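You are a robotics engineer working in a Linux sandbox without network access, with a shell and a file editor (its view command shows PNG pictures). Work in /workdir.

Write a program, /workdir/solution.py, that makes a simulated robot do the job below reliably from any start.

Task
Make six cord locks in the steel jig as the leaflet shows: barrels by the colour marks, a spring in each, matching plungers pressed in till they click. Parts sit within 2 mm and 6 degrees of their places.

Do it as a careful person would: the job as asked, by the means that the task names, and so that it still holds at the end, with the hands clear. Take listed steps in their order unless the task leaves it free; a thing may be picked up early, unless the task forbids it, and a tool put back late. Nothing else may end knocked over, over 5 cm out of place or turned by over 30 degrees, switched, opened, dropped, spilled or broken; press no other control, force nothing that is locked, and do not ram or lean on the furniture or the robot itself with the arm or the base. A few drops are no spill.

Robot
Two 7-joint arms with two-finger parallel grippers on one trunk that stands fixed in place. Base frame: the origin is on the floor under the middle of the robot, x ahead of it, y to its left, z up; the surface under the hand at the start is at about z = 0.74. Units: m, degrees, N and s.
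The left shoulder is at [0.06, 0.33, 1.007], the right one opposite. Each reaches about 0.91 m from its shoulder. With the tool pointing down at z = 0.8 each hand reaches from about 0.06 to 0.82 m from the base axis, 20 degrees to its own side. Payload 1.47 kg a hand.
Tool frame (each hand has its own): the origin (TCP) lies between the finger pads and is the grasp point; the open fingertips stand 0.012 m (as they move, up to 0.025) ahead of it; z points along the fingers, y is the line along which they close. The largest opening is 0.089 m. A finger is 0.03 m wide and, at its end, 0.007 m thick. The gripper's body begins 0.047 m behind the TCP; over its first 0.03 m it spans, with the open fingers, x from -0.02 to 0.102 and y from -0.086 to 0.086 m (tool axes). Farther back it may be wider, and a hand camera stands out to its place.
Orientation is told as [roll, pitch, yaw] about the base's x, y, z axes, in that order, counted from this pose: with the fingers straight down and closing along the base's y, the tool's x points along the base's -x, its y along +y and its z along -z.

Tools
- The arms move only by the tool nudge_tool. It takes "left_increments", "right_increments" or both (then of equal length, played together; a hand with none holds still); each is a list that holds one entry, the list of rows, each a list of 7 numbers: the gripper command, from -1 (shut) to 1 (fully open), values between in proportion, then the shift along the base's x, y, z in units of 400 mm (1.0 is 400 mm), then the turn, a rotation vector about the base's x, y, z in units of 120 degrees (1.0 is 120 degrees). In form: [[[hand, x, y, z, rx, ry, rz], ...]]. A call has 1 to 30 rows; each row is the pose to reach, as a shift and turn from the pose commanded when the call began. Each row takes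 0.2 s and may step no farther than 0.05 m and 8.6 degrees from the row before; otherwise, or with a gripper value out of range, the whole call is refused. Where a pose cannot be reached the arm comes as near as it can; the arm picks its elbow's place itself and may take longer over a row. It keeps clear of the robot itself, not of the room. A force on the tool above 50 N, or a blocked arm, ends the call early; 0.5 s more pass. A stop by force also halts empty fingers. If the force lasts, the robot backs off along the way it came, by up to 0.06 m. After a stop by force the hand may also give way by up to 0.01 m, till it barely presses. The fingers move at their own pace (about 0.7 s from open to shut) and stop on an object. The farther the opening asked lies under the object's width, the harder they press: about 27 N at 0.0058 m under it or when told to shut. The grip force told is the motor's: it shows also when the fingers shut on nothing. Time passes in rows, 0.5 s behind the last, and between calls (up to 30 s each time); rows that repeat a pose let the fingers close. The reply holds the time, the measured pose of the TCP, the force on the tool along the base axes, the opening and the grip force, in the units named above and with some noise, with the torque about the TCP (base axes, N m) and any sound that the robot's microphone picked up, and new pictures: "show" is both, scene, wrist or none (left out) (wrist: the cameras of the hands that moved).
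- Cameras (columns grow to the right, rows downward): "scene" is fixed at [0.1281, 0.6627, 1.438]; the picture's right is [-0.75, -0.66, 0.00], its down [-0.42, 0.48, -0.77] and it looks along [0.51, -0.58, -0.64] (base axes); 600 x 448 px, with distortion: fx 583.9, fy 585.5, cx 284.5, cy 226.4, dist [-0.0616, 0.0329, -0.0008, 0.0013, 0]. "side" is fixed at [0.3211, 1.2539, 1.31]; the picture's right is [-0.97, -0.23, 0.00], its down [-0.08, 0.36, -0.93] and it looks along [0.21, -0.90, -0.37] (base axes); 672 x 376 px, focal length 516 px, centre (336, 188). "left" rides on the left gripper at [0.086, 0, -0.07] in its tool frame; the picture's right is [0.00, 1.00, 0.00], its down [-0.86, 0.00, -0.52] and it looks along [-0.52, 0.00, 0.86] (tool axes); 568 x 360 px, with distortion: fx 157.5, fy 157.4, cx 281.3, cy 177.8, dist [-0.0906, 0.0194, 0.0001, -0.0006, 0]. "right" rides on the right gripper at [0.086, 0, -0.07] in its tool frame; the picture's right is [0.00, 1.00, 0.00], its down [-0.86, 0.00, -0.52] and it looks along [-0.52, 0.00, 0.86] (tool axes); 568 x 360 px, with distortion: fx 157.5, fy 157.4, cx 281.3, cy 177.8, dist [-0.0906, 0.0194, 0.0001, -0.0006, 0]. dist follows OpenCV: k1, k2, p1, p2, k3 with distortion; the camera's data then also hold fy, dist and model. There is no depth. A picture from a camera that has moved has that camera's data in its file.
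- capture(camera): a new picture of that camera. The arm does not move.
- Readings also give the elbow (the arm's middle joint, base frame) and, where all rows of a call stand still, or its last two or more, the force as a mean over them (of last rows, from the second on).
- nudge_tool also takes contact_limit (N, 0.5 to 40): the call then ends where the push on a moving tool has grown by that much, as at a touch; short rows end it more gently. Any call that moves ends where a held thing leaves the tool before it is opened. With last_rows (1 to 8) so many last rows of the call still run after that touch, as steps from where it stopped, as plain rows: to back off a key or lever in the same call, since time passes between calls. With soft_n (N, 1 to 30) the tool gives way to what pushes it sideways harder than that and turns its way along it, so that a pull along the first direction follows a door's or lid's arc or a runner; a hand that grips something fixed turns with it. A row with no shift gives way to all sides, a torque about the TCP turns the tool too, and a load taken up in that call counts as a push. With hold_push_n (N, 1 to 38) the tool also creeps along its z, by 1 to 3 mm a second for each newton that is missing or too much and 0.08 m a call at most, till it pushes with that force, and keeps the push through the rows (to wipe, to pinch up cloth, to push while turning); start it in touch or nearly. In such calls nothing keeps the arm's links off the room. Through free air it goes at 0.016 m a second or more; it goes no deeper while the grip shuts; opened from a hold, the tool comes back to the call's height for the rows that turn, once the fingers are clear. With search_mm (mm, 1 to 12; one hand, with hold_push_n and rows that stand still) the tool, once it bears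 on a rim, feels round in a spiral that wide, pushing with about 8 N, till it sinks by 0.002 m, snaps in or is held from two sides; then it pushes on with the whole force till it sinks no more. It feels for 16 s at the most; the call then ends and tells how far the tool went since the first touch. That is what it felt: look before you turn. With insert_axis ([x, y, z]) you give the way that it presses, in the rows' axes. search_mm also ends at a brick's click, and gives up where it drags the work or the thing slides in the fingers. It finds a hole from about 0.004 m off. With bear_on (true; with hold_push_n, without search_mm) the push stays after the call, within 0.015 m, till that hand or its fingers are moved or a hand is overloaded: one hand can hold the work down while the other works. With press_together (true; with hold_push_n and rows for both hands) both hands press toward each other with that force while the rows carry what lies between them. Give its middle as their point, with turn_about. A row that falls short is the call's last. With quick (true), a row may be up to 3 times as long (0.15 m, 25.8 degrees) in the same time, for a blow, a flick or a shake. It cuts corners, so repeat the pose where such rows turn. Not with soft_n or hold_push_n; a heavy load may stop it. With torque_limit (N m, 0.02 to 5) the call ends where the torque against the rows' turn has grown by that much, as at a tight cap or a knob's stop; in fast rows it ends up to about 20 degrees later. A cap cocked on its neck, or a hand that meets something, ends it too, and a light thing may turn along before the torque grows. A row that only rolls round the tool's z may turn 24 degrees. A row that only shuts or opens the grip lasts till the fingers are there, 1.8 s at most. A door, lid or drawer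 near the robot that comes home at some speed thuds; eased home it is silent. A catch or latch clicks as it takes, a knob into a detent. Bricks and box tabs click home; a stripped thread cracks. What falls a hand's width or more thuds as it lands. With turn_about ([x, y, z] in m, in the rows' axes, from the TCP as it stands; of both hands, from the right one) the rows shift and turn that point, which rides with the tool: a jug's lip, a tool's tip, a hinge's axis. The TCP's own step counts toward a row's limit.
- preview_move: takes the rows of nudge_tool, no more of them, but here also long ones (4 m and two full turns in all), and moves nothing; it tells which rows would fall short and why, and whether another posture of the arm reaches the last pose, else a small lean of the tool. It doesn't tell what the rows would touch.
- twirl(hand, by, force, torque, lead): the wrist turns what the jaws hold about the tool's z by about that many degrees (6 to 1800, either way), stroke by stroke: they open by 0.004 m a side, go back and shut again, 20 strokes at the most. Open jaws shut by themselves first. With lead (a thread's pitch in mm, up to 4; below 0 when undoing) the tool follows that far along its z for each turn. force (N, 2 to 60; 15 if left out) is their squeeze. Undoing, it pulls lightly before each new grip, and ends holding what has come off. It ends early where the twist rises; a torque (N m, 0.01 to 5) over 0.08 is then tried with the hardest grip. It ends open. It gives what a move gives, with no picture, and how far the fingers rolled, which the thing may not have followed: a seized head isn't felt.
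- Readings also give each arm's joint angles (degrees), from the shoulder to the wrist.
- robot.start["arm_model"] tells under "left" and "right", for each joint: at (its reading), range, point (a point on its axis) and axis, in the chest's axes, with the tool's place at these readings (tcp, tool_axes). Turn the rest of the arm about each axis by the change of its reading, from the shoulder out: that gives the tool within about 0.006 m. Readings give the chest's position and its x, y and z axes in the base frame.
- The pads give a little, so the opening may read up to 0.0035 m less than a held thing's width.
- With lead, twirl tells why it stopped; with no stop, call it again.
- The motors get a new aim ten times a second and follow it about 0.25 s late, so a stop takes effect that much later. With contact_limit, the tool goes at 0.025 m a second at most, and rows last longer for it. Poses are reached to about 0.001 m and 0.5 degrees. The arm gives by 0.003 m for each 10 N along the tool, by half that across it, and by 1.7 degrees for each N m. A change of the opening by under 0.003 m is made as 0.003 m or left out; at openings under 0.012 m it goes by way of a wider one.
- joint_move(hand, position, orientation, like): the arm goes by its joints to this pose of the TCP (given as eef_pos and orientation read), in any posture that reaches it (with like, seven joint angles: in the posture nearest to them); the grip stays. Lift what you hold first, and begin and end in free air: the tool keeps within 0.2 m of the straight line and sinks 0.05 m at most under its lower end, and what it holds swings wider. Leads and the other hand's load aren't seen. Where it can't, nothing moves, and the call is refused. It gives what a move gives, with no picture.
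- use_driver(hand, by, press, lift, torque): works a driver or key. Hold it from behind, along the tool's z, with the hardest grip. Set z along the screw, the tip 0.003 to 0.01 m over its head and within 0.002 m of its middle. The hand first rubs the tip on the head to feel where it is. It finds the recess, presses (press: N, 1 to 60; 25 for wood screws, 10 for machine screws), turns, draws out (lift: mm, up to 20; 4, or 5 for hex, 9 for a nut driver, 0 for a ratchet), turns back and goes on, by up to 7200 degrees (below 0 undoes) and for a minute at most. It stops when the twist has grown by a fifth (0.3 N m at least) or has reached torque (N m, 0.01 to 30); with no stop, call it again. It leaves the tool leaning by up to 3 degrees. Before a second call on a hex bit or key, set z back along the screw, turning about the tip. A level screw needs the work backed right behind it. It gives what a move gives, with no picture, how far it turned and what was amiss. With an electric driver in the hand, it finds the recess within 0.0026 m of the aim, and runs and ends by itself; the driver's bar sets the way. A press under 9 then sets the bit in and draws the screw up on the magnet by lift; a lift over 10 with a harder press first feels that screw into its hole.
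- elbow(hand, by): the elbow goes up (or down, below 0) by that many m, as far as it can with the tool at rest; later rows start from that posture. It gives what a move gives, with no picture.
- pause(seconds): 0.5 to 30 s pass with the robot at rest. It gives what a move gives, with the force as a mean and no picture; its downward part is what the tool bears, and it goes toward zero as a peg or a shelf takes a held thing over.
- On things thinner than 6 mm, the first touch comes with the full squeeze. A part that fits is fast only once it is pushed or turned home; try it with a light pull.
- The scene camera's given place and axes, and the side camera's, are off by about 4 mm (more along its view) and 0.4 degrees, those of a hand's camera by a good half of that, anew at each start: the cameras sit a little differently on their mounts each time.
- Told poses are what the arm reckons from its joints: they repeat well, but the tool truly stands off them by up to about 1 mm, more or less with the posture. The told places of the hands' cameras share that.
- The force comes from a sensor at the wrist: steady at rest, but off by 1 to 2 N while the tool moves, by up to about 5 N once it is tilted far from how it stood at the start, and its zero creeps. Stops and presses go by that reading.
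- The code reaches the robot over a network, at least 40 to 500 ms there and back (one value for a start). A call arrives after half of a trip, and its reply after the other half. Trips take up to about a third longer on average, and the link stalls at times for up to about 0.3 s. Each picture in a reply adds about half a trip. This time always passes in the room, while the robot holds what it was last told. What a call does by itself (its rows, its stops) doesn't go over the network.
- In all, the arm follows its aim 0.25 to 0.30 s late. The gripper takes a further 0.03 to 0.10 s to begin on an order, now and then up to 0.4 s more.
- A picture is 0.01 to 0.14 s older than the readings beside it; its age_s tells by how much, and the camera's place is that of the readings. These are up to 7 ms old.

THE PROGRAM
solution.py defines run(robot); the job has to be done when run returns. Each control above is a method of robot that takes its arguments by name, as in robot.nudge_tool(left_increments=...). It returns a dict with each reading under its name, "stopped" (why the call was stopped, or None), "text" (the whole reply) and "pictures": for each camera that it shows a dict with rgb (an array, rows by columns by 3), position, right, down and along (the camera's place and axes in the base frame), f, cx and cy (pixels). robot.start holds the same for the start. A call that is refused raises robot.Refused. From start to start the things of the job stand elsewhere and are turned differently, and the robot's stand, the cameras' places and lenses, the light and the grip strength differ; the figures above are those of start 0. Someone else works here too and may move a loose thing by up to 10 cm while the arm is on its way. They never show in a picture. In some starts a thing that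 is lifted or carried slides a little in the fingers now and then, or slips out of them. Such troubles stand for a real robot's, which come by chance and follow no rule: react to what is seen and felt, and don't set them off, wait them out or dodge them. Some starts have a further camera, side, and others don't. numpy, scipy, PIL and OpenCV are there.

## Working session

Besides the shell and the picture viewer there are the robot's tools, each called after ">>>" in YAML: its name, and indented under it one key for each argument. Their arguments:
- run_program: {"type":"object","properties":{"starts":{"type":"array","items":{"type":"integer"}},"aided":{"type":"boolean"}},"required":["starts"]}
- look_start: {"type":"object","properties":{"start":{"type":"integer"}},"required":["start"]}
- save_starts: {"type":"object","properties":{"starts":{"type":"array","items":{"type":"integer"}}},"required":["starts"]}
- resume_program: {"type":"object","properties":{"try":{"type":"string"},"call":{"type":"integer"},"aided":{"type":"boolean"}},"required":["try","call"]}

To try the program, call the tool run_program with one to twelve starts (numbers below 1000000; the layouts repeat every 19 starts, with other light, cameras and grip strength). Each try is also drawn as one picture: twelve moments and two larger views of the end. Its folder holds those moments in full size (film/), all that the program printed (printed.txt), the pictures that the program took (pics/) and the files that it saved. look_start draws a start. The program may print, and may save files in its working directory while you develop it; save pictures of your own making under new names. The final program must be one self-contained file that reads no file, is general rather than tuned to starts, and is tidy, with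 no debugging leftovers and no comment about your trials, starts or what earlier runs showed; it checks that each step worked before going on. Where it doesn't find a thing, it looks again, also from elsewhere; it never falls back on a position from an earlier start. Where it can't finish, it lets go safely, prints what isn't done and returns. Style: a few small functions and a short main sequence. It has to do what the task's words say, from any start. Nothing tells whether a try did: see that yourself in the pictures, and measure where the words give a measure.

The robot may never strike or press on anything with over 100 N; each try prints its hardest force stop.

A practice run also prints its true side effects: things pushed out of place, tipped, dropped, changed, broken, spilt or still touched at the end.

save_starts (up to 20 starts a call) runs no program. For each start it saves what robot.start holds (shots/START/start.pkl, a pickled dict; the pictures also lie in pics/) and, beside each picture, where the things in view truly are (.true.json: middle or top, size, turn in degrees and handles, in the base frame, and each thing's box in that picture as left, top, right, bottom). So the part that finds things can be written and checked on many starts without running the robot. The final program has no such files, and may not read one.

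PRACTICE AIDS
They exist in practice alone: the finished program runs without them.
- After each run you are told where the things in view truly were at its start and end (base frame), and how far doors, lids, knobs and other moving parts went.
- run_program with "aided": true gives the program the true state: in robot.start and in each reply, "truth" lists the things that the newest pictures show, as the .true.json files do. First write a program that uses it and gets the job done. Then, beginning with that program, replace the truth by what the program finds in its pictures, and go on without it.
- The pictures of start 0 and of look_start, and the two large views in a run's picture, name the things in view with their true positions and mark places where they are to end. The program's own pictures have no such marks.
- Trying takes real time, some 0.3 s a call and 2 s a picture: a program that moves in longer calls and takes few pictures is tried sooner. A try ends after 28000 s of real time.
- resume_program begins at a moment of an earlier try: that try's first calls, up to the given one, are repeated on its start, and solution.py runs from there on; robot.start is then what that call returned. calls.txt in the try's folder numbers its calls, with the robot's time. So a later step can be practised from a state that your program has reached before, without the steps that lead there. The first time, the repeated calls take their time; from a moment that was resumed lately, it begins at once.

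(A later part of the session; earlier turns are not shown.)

View /workdir/tmp/a.png

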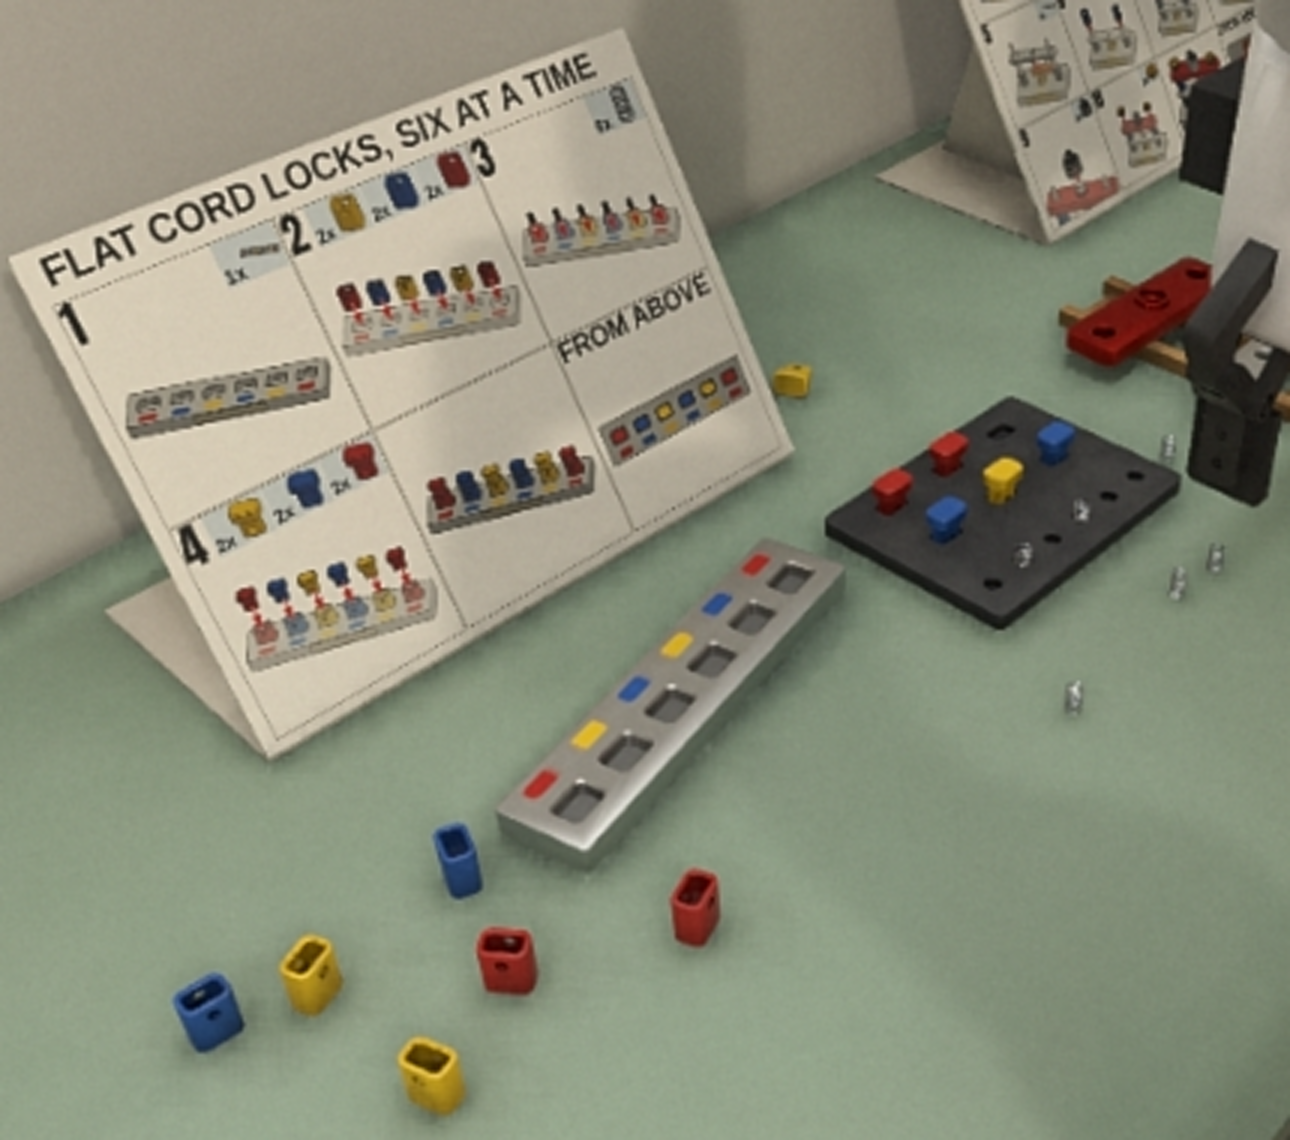

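View /workdir/tmp/sc0.png

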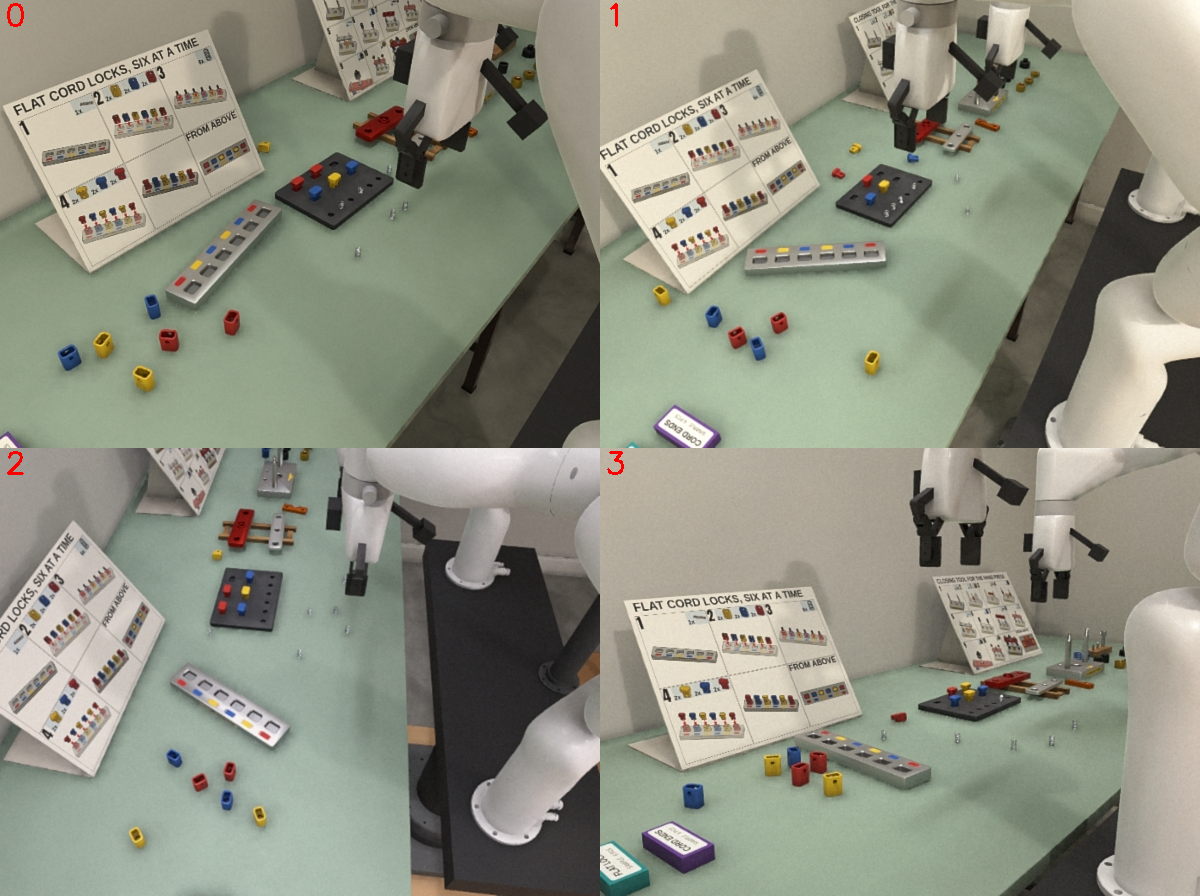

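View /workdir/tmp/sc1.png

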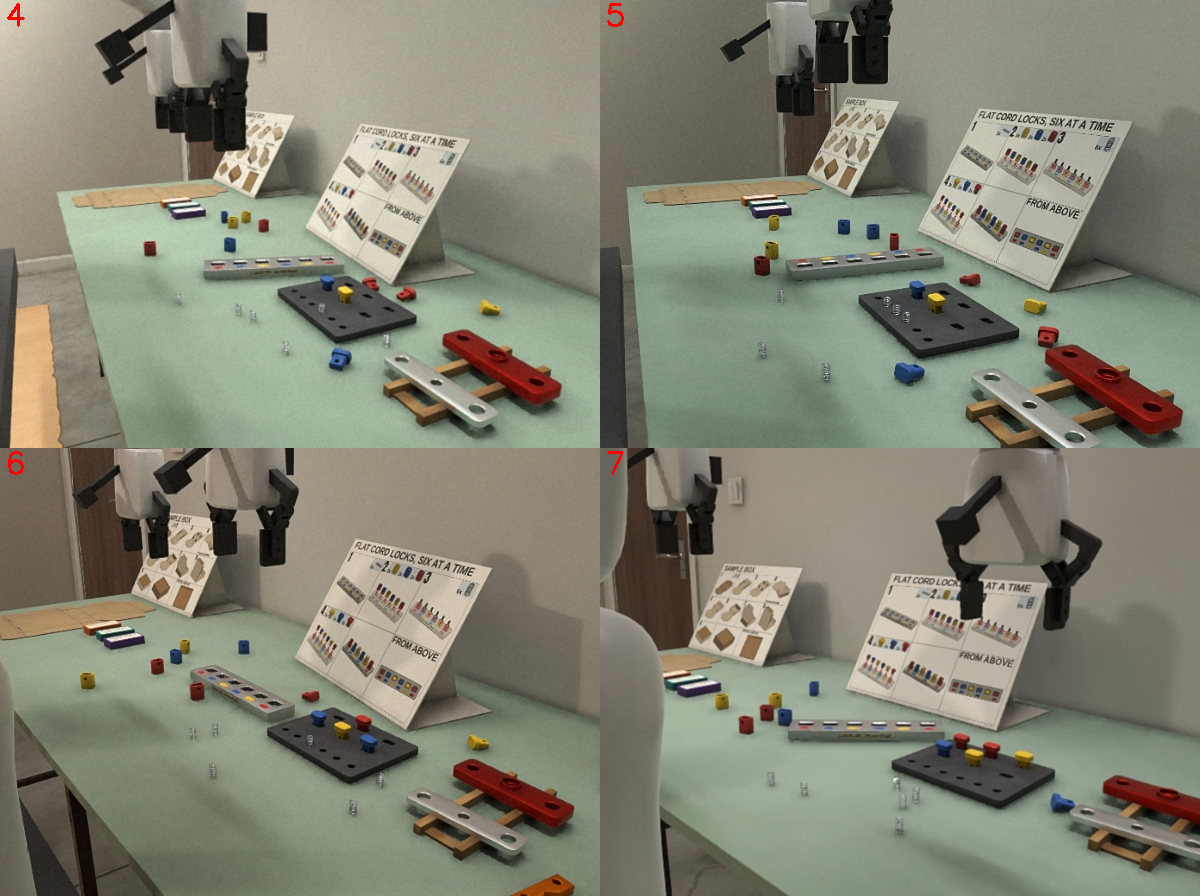

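View /workdir/tmp/sc2.png

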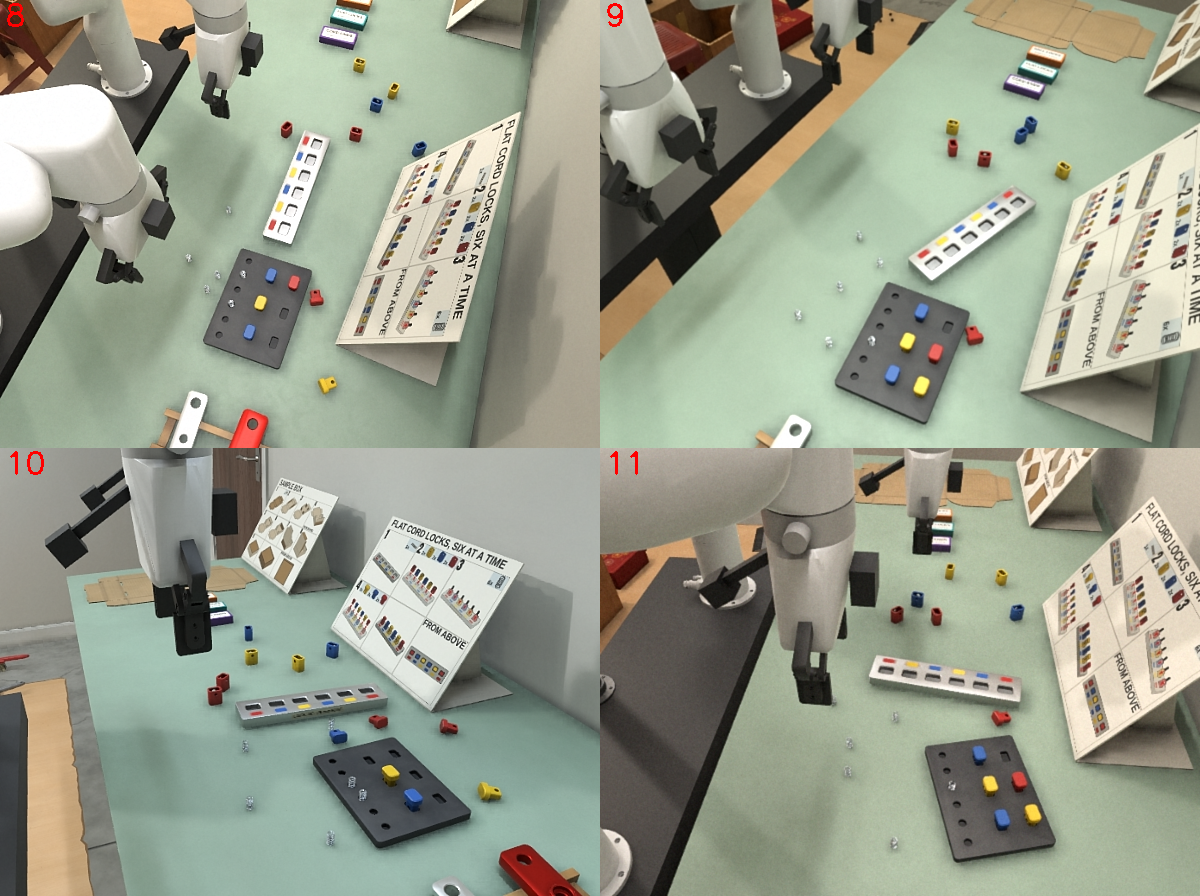

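View /workdir/tmp/sc3.png

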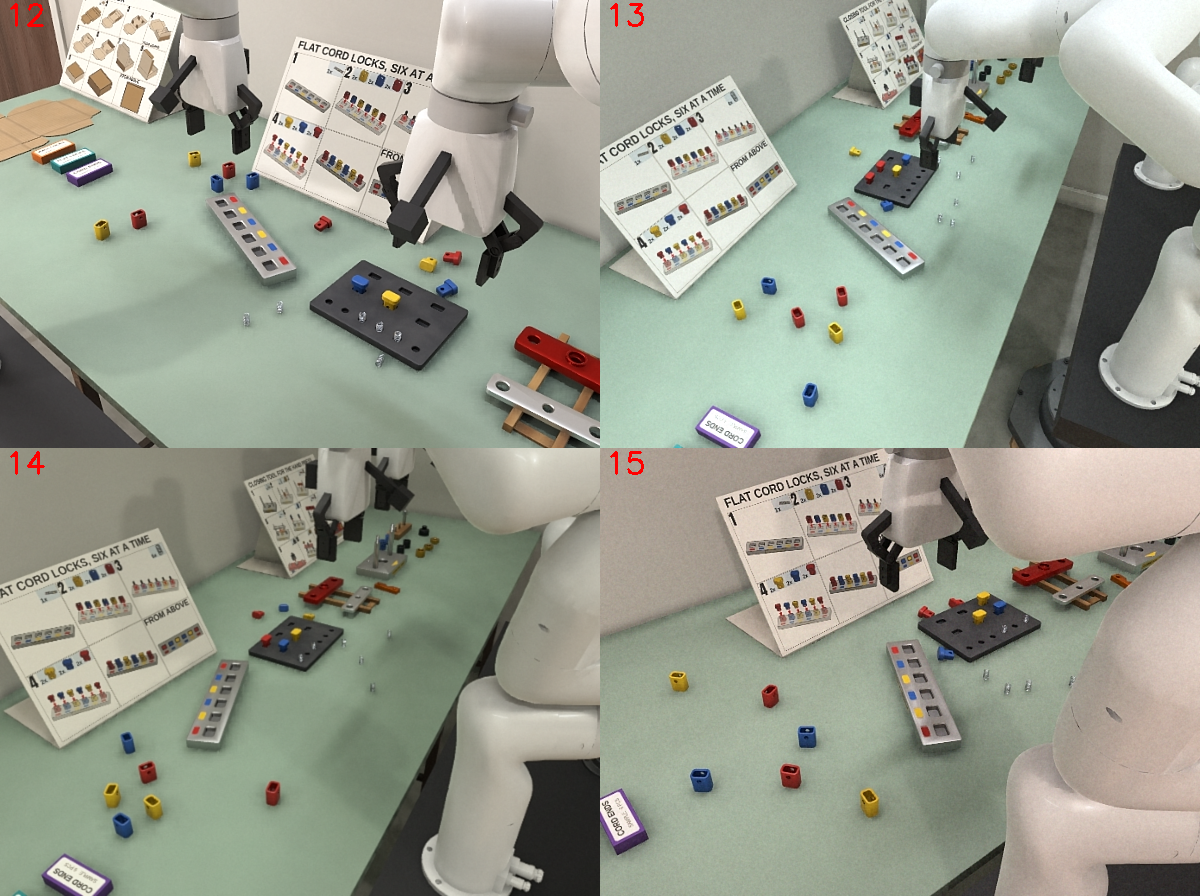

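View /workdir/tmp/sc4.png

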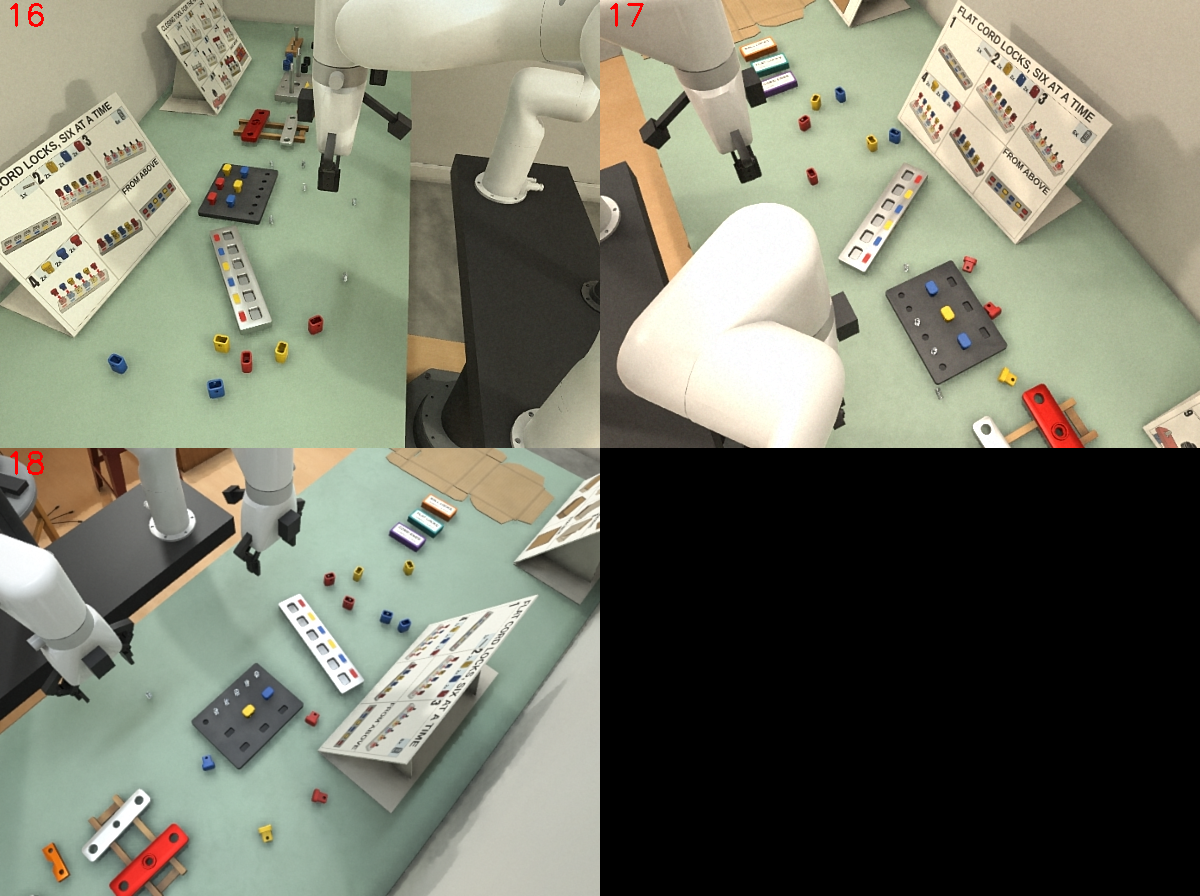

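```bash
cd /workdir; cat > tmp/t.py <<'E'
import json,glob
names=set()
for i in range(19):
    d={}
    for f in glob.glob(f'shots/{i}/pics/*.true.json'):
        for t in json.load(open(f))['things']:
            d[(t['name'],tuple(t['centre']))]=t
    print('---',i)
    out={}
    for k in sorted(d):
        t=d[k]; names.add((t['name'],tuple(t['size'])))
        n=t['name'].split(); 
        out.setdefault(n[-1],[]).append(f"{n[0][0]}({t['centre'][0]:.3f},{t['centre'][1]:.3f},{t['centre'][2]*1000-740:.0f} y{t['yaw']:.0f}"+(f" t{t['tilt']}" if t['tilt'] else '')+')')
    for k,v in out.items(): print(k[:3],' '.join(v))
print(names)
E
python3 tmp/t.py
```

```text
--- 0
bar b(0.689,0.335,15 y-23) b(0.703,0.478,15 y-97) r(0.573,0.275,15 y110) r(0.619,0.361,15 y-143) y(0.593,0.429,15 y-163) y(0.684,0.431,15 y-71)
plu b(0.676,-0.053,21 y-91) r(0.721,-0.111,21 y-91) y(0.882,-0.132,8 y-152 t79)
spr l(0.525,0.015,9 y-101) l(0.534,-0.153,9 y-164) l(0.538,-0.115,9 y-96) l(0.621,-0.126,16 y59) l(0.622,-0.064,16 y-41) l(0.626,-0.236,9 y-40)
jig s(0.699,0.160,10 y102)
--- 1
bar b(0.573,0.455,15 y150) b(0.687,0.442,15 y-75) r(0.577,0.393,15 y71) r(0.618,0.455,15 y-110) y(0.396,0.381,15 y-86) y(0.806,0.455,15 y173)
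plu b(0.628,0.012,21 y-91) r(0.673,-0.047,21 y-91) y(0.798,-0.182,8 y-9 t79)
spr l(0.430,-0.082,9 y97) l(0.505,-0.191,9 y143) l(0.573,-0.092,16 y109) l(0.573,-0.030,16 y9) l(0.574,0.001,16 y-41) l(0.574,0.032,16 y-91)
jig s(0.626,0.221,10 y36)
--- 2
bar b(0.567,0.376,15 y-91) b(0.683,0.305,15 y-24) r(0.572,0.318,15 y-97) r(0.623,0.347,15 y-141) y(0.503,0.399,15 y119) y(0.708,0.465,15 y129)
plu b(0.622,-0.213,21 y-90) b(0.622,-0.097,21 y-90) r(0.668,-0.155,21 y-90) y(0.727,-0.311,8 y180 t79)
spr l(0.370,-0.079,9 y-72) l(0.385,-0.252,9 y36) l(0.401,-0.140,9 y-7) l(0.463,-0.127,9 y93) l(0.473,0.008,9 y-175)
jig s(0.606,0.165,10 y151)
--- 3
bar b(0.613,0.537,15 y25) b(0.624,0.346,15 y-23) r(0.562,0.386,15 y-84) r(0.578,0.334,15 y10) y(0.498,0.380,15 y67) y(0.623,0.390,15 y-129)
plu b(0.606,-0.092,21 y-89) r(0.652,-0.149,21 y-89) y(0.653,-0.207,21 y-89)
spr l(0.348,-0.021,9 y-156) l(0.357,-0.144,9 y-34) l(0.391,0.040,9 y41) l(0.489,0.071,9 y70) l(0.553,-0.197,16 y111) l(0.601,0.148,9 y-58)
jig s(0.561,0.261,10 y-5)
--- 4
bar b(0.608,0.220,15 y122) b(0.682,0.463,15 y-102) r(0.441,0.272,15 y161) r(0.742,0.334,15 y-164) y(0.682,0.397,15 y143) y(0.735,0.437,15 y22)
plu b(0.672,-0.097,21 y-90) r(0.787,-0.169,8 y89 t79) y(0.875,-0.277,8 y-129 t79)
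spr l(0.428,-0.013,9 y12) l(0.506,-0.094,9 y143) l(0.517,-0.130,9 y-56) l(0.519,-0.241,9 y-100) l(0.618,-0.170,16 y60) l(0.658,-0.287,9 y163)
jig s(0.641,0.059,10 y-19)
--- 5
bar b(0.616,0.387,15 y143) b(0.659,0.325,15 y-5) r(0.393,0.188,15 y124) r(0.667,0.236,15 y-112) y(0.430,0.273,15 y112) y(0.485,0.482,15 y-126)
plu b(0.572,-0.047,21 y-90) r(0.665,-0.230,8 y132 t79) y(0.723,-0.135,8 y-69 t79)
spr l(0.324,-0.119,9 y-118) l(0.378,-0.201,9 y122) l(0.390,0.050,9 y86) l(0.518,-0.120,16 y60) l(0.518,-0.089,16 y10) l(0.518,-0.058,16 y-40)
jig s(0.568,0.143,10 y174)
--- 6
bar b(0.600,0.368,15 y-69) b(0.762,0.335,15 y-38) r(0.533,0.154,15 y174) r(0.537,0.333,15 y-171) y(0.386,0.338,15 y137) y(0.653,0.423,15 y-140)
plu b(0.622,-0.097,21 y-90) r(0.668,-0.155,21 y-90) y(0.788,-0.295,8 y-121 t79)
spr l(0.407,-0.114,9 y81) l(0.443,0.009,9 y-4) l(0.481,0.002,9 y-121) l(0.501,-0.306,9 y40) l(0.568,-0.139,16 y10) l(0.578,-0.280,9 y-104)
jig s(0.605,0.120,10 y-90)
--- 7
bar b(0.611,0.238,15 y-67) b(0.789,0.370,15 y-147) r(0.533,0.250,15 y-77) r(0.605,0.288,15 y-50) y(0.583,0.420,15 y-9) y(0.668,0.349,15 y2)
plu b(0.672,-0.097,21 y-90) r(0.718,-0.155,21 y-90) y(0.718,-0.213,21 y-90)
spr l(0.431,0.027,9 y-56) l(0.443,-0.034,9 y-3) l(0.458,-0.200,9 y-111) l(0.510,-0.158,9 y-110) l(0.538,-0.157,9 y99) l(0.549,-0.111,9 y149)
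jig s(0.679,0.085,10 y-46)
--- 8
bar b(0.658,0.433,15 y174) b(0.778,0.343,15 y-138) r(0.485,0.298,15 y-110) r(0.635,0.336,15 y180) y(0.589,0.540,15 y177) y(0.686,0.487,15 y77)
plu b(0.572,-0.047,21 y-90) r(0.665,-0.053,8 y26 t79) y(0.733,-0.200,8 y-48 t79)
spr l(0.401,-0.059,9 y-140) l(0.436,0.068,9 y94) l(0.462,-0.107,9 y-76) l(0.469,-0.073,9 y-40) l(0.518,-0.120,16 y60) l(0.518,-0.058,16 y-40)
jig s(0.555,0.170,10 y-90)
--- 9
bar b(0.671,0.443,15 y-114) b(0.676,0.488,15 y-32) r(0.561,0.334,15 y-54) r(0.632,0.337,15 y20) y(0.531,0.395,15 y9) y(0.784,0.385,15 y161)
plu b(0.692,-0.055,21 y-84) r(0.744,-0.107,21 y-84) y(0.751,-0.165,21 y-84)
spr l(0.513,0.041,9 y0) l(0.514,-0.150,9 y-105) l(0.543,-0.070,9 y10) l(0.576,0.008,9 y-166) l(0.586,-0.166,9 y139) l(0.647,-0.134,16 y66)
jig s(0.694,0.153,10 y-110)
--- 10
bar b(0.661,0.542,15 y75) b(0.802,0.384,15 y-62) r(0.506,0.284,15 y179) r(0.535,0.330,15 y36) y(0.625,0.417,15 y178) y(0.705,0.352,15 y-76)
plu b(0.662,0.091,8 y-5 t79) r(0.852,0.039,8 y-123 t79) y(0.799,-0.125,8 y-114 t79)
spr l(0.469,-0.016,9 y170) l(0.509,0.117,9 y55) l(0.543,-0.120,9 y55) l(0.618,-0.071,16 y60) l(0.618,-0.040,16 y10) l(0.668,0.125,9 y135)
jig s(0.665,0.196,10 y-6)
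--- 11
bar b(0.487,0.326,15 y168) b(0.699,0.302,15 y23) r(0.447,0.269,15 y45) r(0.530,0.271,15 y109) y(0.556,0.442,15 y-101) y(0.674,0.430,15 y118)
plu b(0.606,-0.089,21 y-75) r(0.666,-0.134,21 y-75) y(0.681,-0.190,21 y-75)
spr l(0.353,0.022,9 y69) l(0.395,-0.071,9 y28) l(0.401,-0.128,9 y155) l(0.467,-0.006,9 y-111) l(0.484,-0.242,9 y176) l(0.565,-0.144,16 y25)
jig s(0.551,0.088,10 y173)
--- 12
bar b(0.656,0.419,15 y84) b(0.713,0.371,15 y170) r(0.465,0.433,15 y174) r(0.712,0.441,15 y-11) y(0.397,0.455,15 y16) y(0.699,0.537,15 y153)
plu b(0.572,0.003,21 y-90) r(0.757,-0.067,8 y13 t79) y(0.715,-0.045,8 y-83 t79)
spr l(0.407,0.096,9 y-143) l(0.461,0.075,9 y-90) l(0.474,-0.102,5 y105 t90) l(0.518,-0.101,16 y110) l(0.518,-0.070,16 y60) l(0.518,-0.039,16 y10)
jig s(0.568,0.248,10 y67)
--- 13
bar b(0.532,0.613,15 y-79) b(0.732,0.452,15 y-165) r(0.591,0.410,15 y-48) r(0.637,0.491,15 y147) y(0.558,0.489,15 y-22) y(0.747,0.527,15 y-35)
plu b(0.643,0.113,8 y-126 t79) r(0.718,-0.005,21 y-90) y(0.822,-0.058,8 y98 t79)
spr l(0.480,0.102,9 y37) l(0.498,0.030,9 y166) l(0.512,0.100,9 y86) l(0.524,-0.169,9 y-174) l(0.533,-0.083,9 y93) l(0.603,-0.123,9 y-31)
jig s(0.621,0.223,10 y-25)
--- 14
bar b(0.525,0.518,15 y177) b(0.651,0.372,15 y149) r(0.364,0.349,15 y-80) r(0.570,0.412,15 y-118) y(0.510,0.466,15 y170) y(0.583,0.480,15 y115)
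plu b(0.572,-0.047,21 y-90) b(0.687,-0.246,8 y-150 t79) r(0.723,-0.180,8 y180 t79) y(0.572,-0.105,21 y-90) y(0.602,-0.229,8 y-177 t79)
spr l(0.343,-0.013,9 y102) l(0.404,-0.099,9 y-26) l(0.470,-0.149,9 y-60) l(0.518,-0.027,16 y-90)
jig s(0.587,0.178,10 y112)
--- 15
bar b(0.494,0.338,15 y-128) b(0.508,0.503,15 y51) r(0.440,0.399,15 y-140) r(0.614,0.335,15 y-67) y(0.334,0.339,15 y-8) y(0.745,0.442,15 y-137)
plu b(0.535,0.016,8 y143 t79) r(0.656,-0.127,8 y174 t79) y(0.618,-0.163,21 y-90)
spr l(0.340,-0.104,9 y-72) l(0.379,-0.034,9 y154) l(0.396,0.001,9 y-14) l(0.446,0.001,9 y70) l(0.518,-0.182,16 y160) l(0.518,-0.120,16 y60)
jig s(0.481,0.124,10 y154)
--- 16
bar b(0.597,0.340,15 y-155) b(0.778,0.331,15 y169) r(0.455,0.181,15 y39) r(0.560,0.281,15 y103) y(0.504,0.250,15 y-97) y(0.612,0.255,15 y180)
plu b(0.703,-0.118,21 y-91) r(0.748,-0.176,21 y-91) y(0.747,-0.234,21 y-91)
spr l(0.415,0.049,9 y-64) l(0.419,-0.193,9 y18) l(0.545,-0.224,9 y138) l(0.565,-0.322,9 y-52) l(0.600,-0.089,9 y169) l(0.648,-0.303,9 y38)
jig s(0.629,0.088,10 y120)
--- 17
bar b(0.685,0.408,15 y-80) b(0.741,0.229,15 y120) r(0.527,0.210,15 y93) r(0.572,0.363,15 y20) y(0.622,0.413,15 y47) y(0.684,0.234,15 y93)
plu b(0.622,-0.147,21 y-90) r(0.707,-0.230,8 y9 t79) y(0.662,-0.351,8 y-147 t79)
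spr l(0.450,-0.082,9 y165) l(0.453,-0.019,9 y-149) l(0.541,-0.319,5 y174 t90) l(0.568,-0.251,16 y110) l(0.568,-0.189,16 y10) l(0.605,-0.077,9 y156)
jig s(0.624,0.048,10 y34)
--- 18
bar b(0.676,0.473,15 y-159) b(0.722,0.482,15 y-117) r(0.503,0.466,15 y63) r(0.583,0.443,15 y14) y(0.545,0.528,15 y-81) y(0.628,0.632,15 y-30)
plu b(0.608,0.131,21 y-91) r(0.834,0.043,8 y-63 t79) y(0.804,-0.081,8 y-121 t79)
spr l(0.409,-0.045,9 y-10) l(0.552,0.028,16 y109) l(0.552,0.059,16 y59) l(0.553,0.090,16 y9) l(0.554,0.121,16 y-41) l(0.554,0.152,16 y-91)
jig s(0.602,0.312,10 y163)
{('blue flat plunger', (0.026, 0.018, 0.028)), ('yellow flat plunger', (0.026, 0.018, 0.028)), ('yellow flat barrel', (0.026, 0.018, 0.03)), ('blue flat barrel', (0.026, 0.018, 0.03)), ('steel lock jig', (0.276, 0.062, 0.02)), ('red flat barrel', (0.026, 0.018, 0.03)), ('large lock spring', (0.01, 0.01, 0.018)), ('red flat plunger', (0.026, 0.018, 0.028))}
```

```bash
cd /workdir; cat > lib0.py <<'E'
import numpy as np, cv2, pickle, time, os
from scipy.spatial.transform import Rotation as Rot
R0=np.diag([-1.,1,-1])
def rot(axis,deg): return Rot.from_euler(axis,deg,degrees=True).as_matrix()
def down(yaw,tilt=0): return rot('z',yaw)@rot('y',tilt)@R0
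class Arm:
    def __init__(s,robot,side,shared):
        s.robot,s.side,s.sh=robot,side,shared
        s.grip=1.0
    def get(s,k): return s.sh['r'][f'{s.side}_{k}']
    @property
    def p(s): return np.array(s.get('eef_pos'))
    @property
    def R(s): return Rot.from_euler('xyz',s.get('orientation'),degrees=True).as_matrix()@R0
    def rows(s,rows,**kw):
        r=s.robot.nudge_tool(**{f'{s.side}_increments':[[list(map(float,x)) for x in rows]]},**kw)
        s.sh['r']=r
        if r['stopped']: print('STOP',r['stopped'])
        return r
    def move(s,p=None,R=None,grip=None,step=0.045,hold=0,**kw):
        if grip is not None: s.grip=grip
        p=s.p if p is None else np.array(p,float); R=s.R if R is None else R
        d=p-s.p; w=Rot.from_matrix(R@s.R.T).as_rotvec(degrees=True)
        n=int(max(1,np.ceil(np.linalg.norm(d)/step),np.ceil(np.linalg.norm(w)/8)))
        rows=[[s.grip,*(d*k/n/0.4),*(w*k/n/120)] for k in range(1,n+1)]
        rows+=rows[-1:]*hold
        return s.rows(rows,**kw)
    def look(s,name=None,cam=None):
        cam=cam or s.side
        r=s.robot.capture(camera=cam)
        pic=r['pictures'][cam]
        if name:
            pickle.dump(dict(pic=pic,p=s.p,R=s.R,truth=r.get('truth'),r={k:v for k,v in r.items() if k!='pictures'}),open(name+'.pkl','wb'))
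        return pic
def arms(robot):
    sh={'r':robot.start}
    return Arm(robot,'left',sh),Arm(robot,'right',sh)
E
cat lib0.py > solution.py; cat >> solution.py <<'E'
def run(robot):
    print(os.getcwd(), [a for a in dir(robot) if not a.startswith('_')])
    print(robot.start.keys())
    L,Rr=arms(robot)
    t=time.time()
    r=L.move([0.66,0.16,0.90],down(0),grip=1,hold=1); print(r['text'],time.time()-t); print(r.keys())
    L.look('jig_hi'); print(time.time()-t)
    r=L.move([0.70,0.16,0.80],down(12),hold=1); print(r['text'])
    L.look('jig_lo')
    r=L.move([0.72,0.16,0.79],down(12,15),hold=1); print(r['text'])
    L.look('jig_lo2')
    L.move([0.66,0.2,0.9],down(0))
    L.move([0.62,0.36,0.9],down(0))
    L.move([0.62,0.36,0.80],down(0),hold=1)
    L.look('bar0')
    L.move([0.68,0.36,0.795],down(0),hold=1)
    L.look('bar1')
    L.move([0.60,0.36,0.95],down(0),hold=1)
    L.move([0.70,0.2,0.95],down(0,-30),hold=1)
    L.look('leaf')
    L.move([0.45,0.36,1.0],down(0),hold=1)
    Rr.move([0.67,-0.13,0.9],down(0),hold=1)
    Rr.look('tray_hi')
    Rr.move([0.67,-0.13,0.80],down(0),hold=1)
    Rr.look('tray_lo')
    Rr.move([0.55,-0.13,0.80],down(0))
    Rr.move([0.55,-0.13,0.78],down(0),hold=1)
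    Rr.look('spr')
    Rr.move([0.55,-0.13,0.85],down(0))
    Rr.move([0.86,-0.135,0.85],down(0,-20))
    r=Rr.move([0.88,-0.135,0.78],down(0,-20),hold=1); print(r['text'])
    Rr.look('plu')
    print(robot.preview_move(right_increments=[[[1,0.1,0,0,0,0,0],[1,0.2,0,0,0,0,0],[1,0.4,0,0,0,0,0]]]))
    Rr.move([0.8,-0.135,0.9],down(0,-20))
    print(time.time()-t)
E
```

```text
(no output)
```

>>> run_program:
  starts: [0]
  aided: true

```text
start 0: the program ran to its end; ended at 35 s after 29 calls; force stops 0; side effects: none; picture: runs/002_start0/film.png
truly, at the start (base frame, m): steel lock jig middle [0.699, 0.16, 0.75], turned 102.0 degrees; red flat barrel middle [0.619, 0.361, 0.755], turned -143.0 degrees; large lock spring middle [0.525, 0.015, 0.749], turned -101.0 degrees; blue flat barrel middle [0.703, 0.478, 0.755], turned -97.0 degrees; large lock spring middle [0.622, -0.064, 0.756], turned -41.0 degrees; yellow flat barrel middle [0.593, 0.429, 0.755], turned -163.0 degrees; large lock spring middle [0.534, -0.153, 0.749], turned -164.0 degrees; blue flat barrel middle [0.689, 0.335, 0.755], turned -23.0 degrees; large lock spring middle [0.621, -0.126, 0.756], turned 59.0 degrees; yellow flat barrel middle [0.684, 0.431, 0.755], turned -71.0 degrees; large lock spring middle [0.626, -0.236, 0.749], turned -40.0 degrees; red flat barrel middle [0.573, 0.275, 0.755], turned 110.0 degrees; large lock spring middle [0.538, -0.115, 0.749], turned -96.0 degrees; red flat plunger middle [0.721, -0.111, 0.761], turned -91.0 degrees; blue flat plunger middle [0.676, -0.053, 0.761], turned -91.0 degrees; yellow flat plunger middle [0.882, -0.132, 0.748], turned -152.0 degrees
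truly, at the end (base frame, m): steel lock jig middle [0.699, 0.16, 0.75], turned 102.0 degrees; red flat barrel middle [0.619, 0.361, 0.755], turned -143.0 degrees; large lock spring middle [0.525, 0.015, 0.749], turned -101.0 degrees; blue flat barrel middle [0.703, 0.478, 0.755], turned -97.0 degrees; large lock spring middle [0.622, -0.064, 0.756], turned -41.0 degrees; yellow flat barrel middle [0.593, 0.429, 0.755], turned -163.0 degrees; large lock spring middle [0.534, -0.153, 0.749], turned -164.0 degrees; blue flat barrel middle [0.689, 0.335, 0.755], turned -23.0 degrees; large lock spring middle [0.621, -0.126, 0.756], turned 59.0 degrees; yellow flat barrel middle [0.684, 0.431, 0.755], turned -71.0 degrees; red flat barrel middle [0.573, 0.275, 0.755], turned 110.0 degrees; large lock spring middle [0.538, -0.115, 0.749], turned -96.0 degrees; red flat plunger middle [0.721, -0.111, 0.761], turned -91.0 degrees; blue flat plunger middle [0.676, -0.053, 0.761], turned -91.0 degrees; yellow flat plunger middle [0.882, -0.132, 0.748], turned -152.0 degrees; blue flat plunger middle [0.675, -0.169, 0.761], turned -91.0 degrees
short by 0.039 m and 0.0 degrees; no clear posture reaches the last pose from here)', 'truth': [{'name': 'steel lock jig', 'centre': [0.699, 0.16, 0.75], 'size': [0.276, 0.062, 0.02], 'yaw': 102.0, 'tilt': 0, 'foot_top_z': [0.74, 0.76]}, {'name': 'red flat barrel', 'centre': [0.619, 0.361, 0.755], 'size': [0.026, 0.018, 0.03], 'yaw': -143.0, 'tilt': 0, 'foot_top_z': [0.74, 0.77]}, {'name': 'large lock spring', 'centre': [0.525, 0.015, 0.749], 'size': [0.01, 0.01, 0.018], 'yaw': -101.0, 'tilt': 0, 'foot_top_z': [0.74, 0.758]}, {'name': 'blue flat barrel', 'centre': [0.703, 0.478, 0.755], 'size': [0.026, 0.018, 0.03], 'yaw': -97.0, 'tilt':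 0, 'foot_top_z': [0.74, 0.77]}, {'name': 'large lock spring', 'centre': [0.622, -0.064, 0.756], 'size': [0.01, 0.01, 0.018], 'yaw': -41.0, 'tilt': 0, 'foot_top_z': [0.747, 0.765]}, {'name': 'yellow flat barrel', 'centre': [0.593, 0.429, 0.755], 'size': [0.026, 0.018, 0.03], 'yaw': -163.0, 'tilt': 0, 'foot_top_z': [0.74, 0.77]}, {'name': 'large lock spring', 'centre': [0.534, -0.153, 0.749], 'size': [0.01, 0.01, 0.018], 'yaw': -164.0, 'tilt': 0, 'foot_top_z': [0.74, 0.758]}, {'name': 'blue flat barrel', 'centre': [0.689, 0.335, 0.755], 'size': [0.026, 0.018, 0.03], 'yaw': -23.0, 'tilt': 0, 'foot_top_z': [0.74, 0.77]}, {'name': 'large lock spring', 'centre': [0.621, -0.126, 0.756], 'size': [0.01, 0.01, 0.018], 'yaw': 59.0, 'tilt': 0, 'foot_top_z': [0.747, 0.765]}, {'name': 'yellow flat barrel', 'centre': [0.684, 0.431, 0.755], 'size': [0.026, 0.018, 0.03], 'yaw': -71.0, 'tilt': 0, 'foot_top_z': [0.74, 0.77]}, {'name': 'large lock spring', 'centre': [0.626, -0.236, 0.749], 'size': [0.01, 0.01, 0.018], 'yaw': -40.0, 'tilt': 0, 'foot_top_z': [0.74, 0.758]}, {'name': 'red flat barrel', 'centre': [0.573, 0.275, 0.755], 'size': [0.026, 0.018, 0.03], 'yaw': 110.0, 'tilt': 0, 'foot_top_z': [0.74, 0.77]}, {'name': 'large lock spring', 'centre': [0.538, -0.115, 0.749], 'size': [0.01, 0.01, 0.018], 'yaw': -96.0, 'tilt': 0, 'foot_top_z': [0.74, 0.758]}, {'name': 'red flat plunger', 'centre': [0.721, -0.111, 0.761], 'size': [0.026, 0.018, 0.028], 'yaw': -91.0, 'tilt': 0, 'foot_top_z': [0.747, 0.775]}, {'name': 'blue flat plunger', 'centre': [0.676, -0.053, 0.761], 'size': [0.026, 0.018, 0.028], 'yaw': -91.0, 'tilt': 0, 'foot_top_z': [0.747, 0.775]}, {'name': 'yellow flat plunger', 'centre': [0.882, -0.132, 0.748], 'size': [0.026, 0.018, 0.028], 'yaw': -152.0, 'tilt': 79, 'foot_top_z':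 [0.736, 0.759]}], 'pictures': {}}
25.650294065475464
```

```bash
cd /workdir/runs/002_start0; ls . pics; cut -c1-400 printed.txt; cat calls.txt | cut -c1-200| head -20
```

```text
.:
bar0.pkl
bar1.pkl
calls.txt
film
film.png
jig_hi.pkl
jig_lo.pkl
jig_lo2.pkl
leaf.pkl
pics
plu.pkl
printed.txt
solution.py
spr.pkl
tray_hi.pkl
tray_lo.pkl

pics:
000_left.json
000_left.png
000_right.json
000_right.png
000_scene.json
000_scene.png
000_side.json
000_side.png
002_left.json
002_left.png
004_left.json
004_left.png
007_left.json
007_left.png
012_left.json
012_left.png
014_left.json
014_left.png
018_left.json
018_left.png
022_right.json
022_right.png
024_right.json
024_right.png
027_right.json
027_right.png
033_right.json
033_right.png
/workdir/runs/002_start0 ['Refused', 'start']
dict_keys(['stopped', 'text', 'time_s', 'left_eef_pos', 'left_orientation', 'left_force', 'left_wrist_torque', 'left_width', 'left_grasp_force', 'left_joint angles', 'left_elbow', 'right_eef_pos', 'right_orientation', 'right_force', 'right_wrist_torque', 'right_width', 'right_grasp_force', 'right_joint angles', 'right_elbow', 'chest position', 'chest axes', 'truth', 'pictures', 'arm_model'])
time_s: 2.5
left_eef_pos: [0.6598, 0.1606, 0.8996]
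left_orientation: [0.0, 0.1, 0.0]
left_force: [0.0, -0.1, -0.3]
left_wrist_torque: [0.03, -0.01, 0.01]
left_width: 0.0888
left_grasp_force: 0.1
left_joint angles: [38.1, 37.1, -31.0, 81.3, 19.7, 67.1, -175.5]
left_elbow: [0.2441, 0.2201, 1.213]
right_eef_pos: [0.5531, -0.2682, 0.9832]
right_orientation: [0.0, 0.0, 0.1]
right_force: [0.0, 0.0, -0.2]
right_wrist_torque: [0.0, 0.01, 0.0]
right_width: 0.0888
right_grasp_force: 0.1
right_joint angles: [113.4, -36.0, -88.9, 106.5, -37.1, 77.4, -146.0]
right_elbow: [0.1759, -0.467, 1.2451]
left joints allow a turn about the tool's z of: [0.0, -360.0]
chest position: [0.0002, 0.0001, 1.0069]
chest axes: [[1.0, 0.0, 0.0], [0.0, 1.0, 0.0], [0.0, 0.0, 1.0]] 1.185398817062378
dict_keys(['stopped', 'text', 'time_s', 'left_eef_pos', 'left_orientation', 'left_force', 'left_wrist_torque', 'left_width', 'left_grasp_force', 'left_joint angles', 'left_elbow', 'right_eef_pos', 'right_orientation', 'right_force', 'right_wrist_torque', 'right_width', 'right_grasp_force', 'right_joint angles', 'right_elbow', "left joints allow a turn about the tool's z of", 'chest position', 'che
1.8479437828063965
time_s: 4.1
left_eef_pos: [0.7, 0.159, 0.7997]
left_orientation: [0.1, 0.0, 11.9]
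left_force: [0.4, 0.0, -0.1]
left_wrist_torque: [0.01, 0.06, -0.01]
left_width: 0.0888
left_grasp_force: 0.1
left_joint angles: [32.6, 52.2, -27.3, 72.2, 24.3, 61.3, -165.3]
left_elbow: [0.2919, 0.2099, 1.15]
right_eef_pos: [0.5531, -0.2682, 0.9832]
right_orientation: [0.0, 0.0, 0.1]
right_force: [0.0, 0.1, -0.2]
right_wrist_torque: [-0.01, -0.01, 0.0]
right_width: 0.0888
right_grasp_force: 0.1
right_joint angles: [113.4, -36.0, -88.9, 106.5, -37.1, 77.4, -146.0]
right_elbow: [0.1759, -0.467, 1.2451]
left joints allow a turn about the tool's z of: [30.0, -350.0]
chest position: [0.0001, 0.0001, 1.0069]
chest axes: [[1.0, 0.0, 0.0], [0.0, 1.0, 0.0], [0.0, 0.0, 1.0]]
time_s: 5.4
left_eef_pos: [0.7164, 0.1605, 0.7932]
left_orientation: [0.0, 11.4, 12.3]
left_force: [0.6, -0.3, -0.7]
left_wrist_torque: [0.04, 0.12, -0.01]
left_width: 0.0888
left_grasp_force: 0.1
left_joint angles: [17.2, 76.3, -21.7, 24.0, 25.3, 92.0, -159.5]
left_elbow: [0.3489, 0.2609, 1.0289]
left hand out of reach, approached as far as the arm can: row 2 (row 2: the arm is stretched; short by 0.005 m and 3.0 degrees)
right_eef_pos: [0.5533, -0.268, 0.9832]
right_orientation: [0.0, 0.0, 0.1]
right_force: [-0.1, 0.0, 0.2]
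right_wrist_torque: [-0.01, -0.02, 0.0]
right_width: 0.0888
right_grasp_force: 0.1
right_joint angles: [113.4, -36.0, -89.0, 106.5, -37.1, 77.4, -146.0]
right_elbow: [0.1759, -0.467, 1.2451]
left joints allow a turn about the tool's z of: [10.0, -340.0]
chest position: [0.0001, 0.0001, 1.0069]
chest axes: [[1.0, 0.0001, 0.0], [-0.0001, 1.0, 0.0], [0.0, 0.0, 1.0]]
time_s: 33.1
left_eef_pos: [0.4503, 0.3605, 1.0]
left_orientation: [0.0, 0.0, 0.0]
left_force: [0.1, 0.0, 0.0]
left_wrist_torque: [0.0, 0.03, 0.0]
left_width: 0.0888
left_grasp_force: 0.0
left_joint angles: [30.1, -19.1, -30.7, 127.9, -10.3, 69.0, -175.5]
left_elbow: [0.0281, 0.3799, 1.2987]
right_eef_pos: [0.8174, -0.1347, 0.8453]
right_orientation: [0.2, -17.9, 0.1]
right_force: [-0.2, 0.3, 0.4]
right_wrist_torque: [-0.03, 0.0, -0.01]
right_width: 0.0888
right_grasp_force: 0.0
right_joint angles: [174.9, -85.3, -88.9, 38.8, -97.7, 79.3, -145.9]
right_elbow: [0.3552, -0.304, 1.032]
right hand out of reach, approached as far as the arm can: row 1 (row 1: joint 1 at its end (1 is at the shoulder); short by 0.027 m and 1.0 degrees)
right joints allow a turn about the tool's z of: [320.0, -30.0]
chest position: [0.0001, 0.0001, 1.0069]
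chest axes: [[1.0, 0.0, 0.0], [0.0, 1.0, 0.0], [0.0, 0.0, 1.0]]
{'stopped': None, 'text': 'right hand would fall short: row 1, 2, 3 (row 1: joint 1 at its end (1 is at the shoulder); short by 0.039 m and 0.0 degrees; no clear posture reaches the last pose from here)', 'right hand would fall short': 'row 1, 2, 3 (row 1: joint 1 at its end (1 is at the shoulder); short by 0.039 m and 0.0 degrees; no clear posture reaches the last pose from here)', 'truth': [{'na
25.650294065475464
1 2.5 s nudge_tool
2 2.6 s capture
3 4.1 s nudge_tool
4 4.2 s capture
5 5.4 s nudge_tool
6 5.5 s capture
7 7.1 s nudge_tool
8 9.4 s nudge_tool
9 11.6 s nudge_tool
10 11.7 s capture
11 13.0 s nudge_tool
12 13.2 s capture
13 14.9 s nudge_tool
14 16.7 s nudge_tool
15 16.9 s capture
16 19.7 s nudge_tool
17 21.8 s nudge_tool
18 21.9 s capture
19 23.4 s nudge_tool
20 23.5 s capture
```

```bash
cd /workdir; cat > v.py <<'E'
import sys,cv2,pickle,numpy as np
# usage: v.py scale cols file[:x0,y0,x1,y1] ...
def load(f):
    box=None
    if ':' in f: f,b=f.split(':'); box=list(map(int,b.split(',')))
    if f.endswith('.pkl'):
        d=pickle.load(open(f,'rb')); im=(d['pic'] if 'pic' in d else d)['rgb'][:,:,::-1]
    else: im=cv2.imread(f)
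    if box: im=im[box[1]:box[3],box[0]:box[2]]
    return im
def mosaic(ims,cols):
    h=max(i.shape[0] for i in ims); w=max(i.shape[1] for i in ims)
    rows=(len(ims)+cols-1)//cols
    out=np.zeros((rows*(h+2),cols*(w+2),3),np.uint8)
    for k,i in enumerate(ims): out[k//cols*(h+2):k//cols*(h+2)+i.shape[0],k%cols*(w+2):k%cols*(w+2)+i.shape[1]]=i
    return out
if __name__=='__main__':
    s=float(sys.argv[1]); cols=int(sys.argv[2])
    cv2.imwrite('/workdir/tmp/a.png',mosaic([cv2.resize(load(f),None,fx=s,fy=s,interpolation=cv2.INTER_CUBIC if s>=1 else cv2.INTER_AREA) for f in sys.argv[3:]],cols))
E
cd runs/002_start0; python3 ../../v.py 1 3 jig_hi.pkl jig_lo.pkl jig_lo2.pkl bar0.pkl bar1.pkl leaf.pkl tray_hi.pkl tray_lo.pkl spr.pkl
```

```text
(no output)
```

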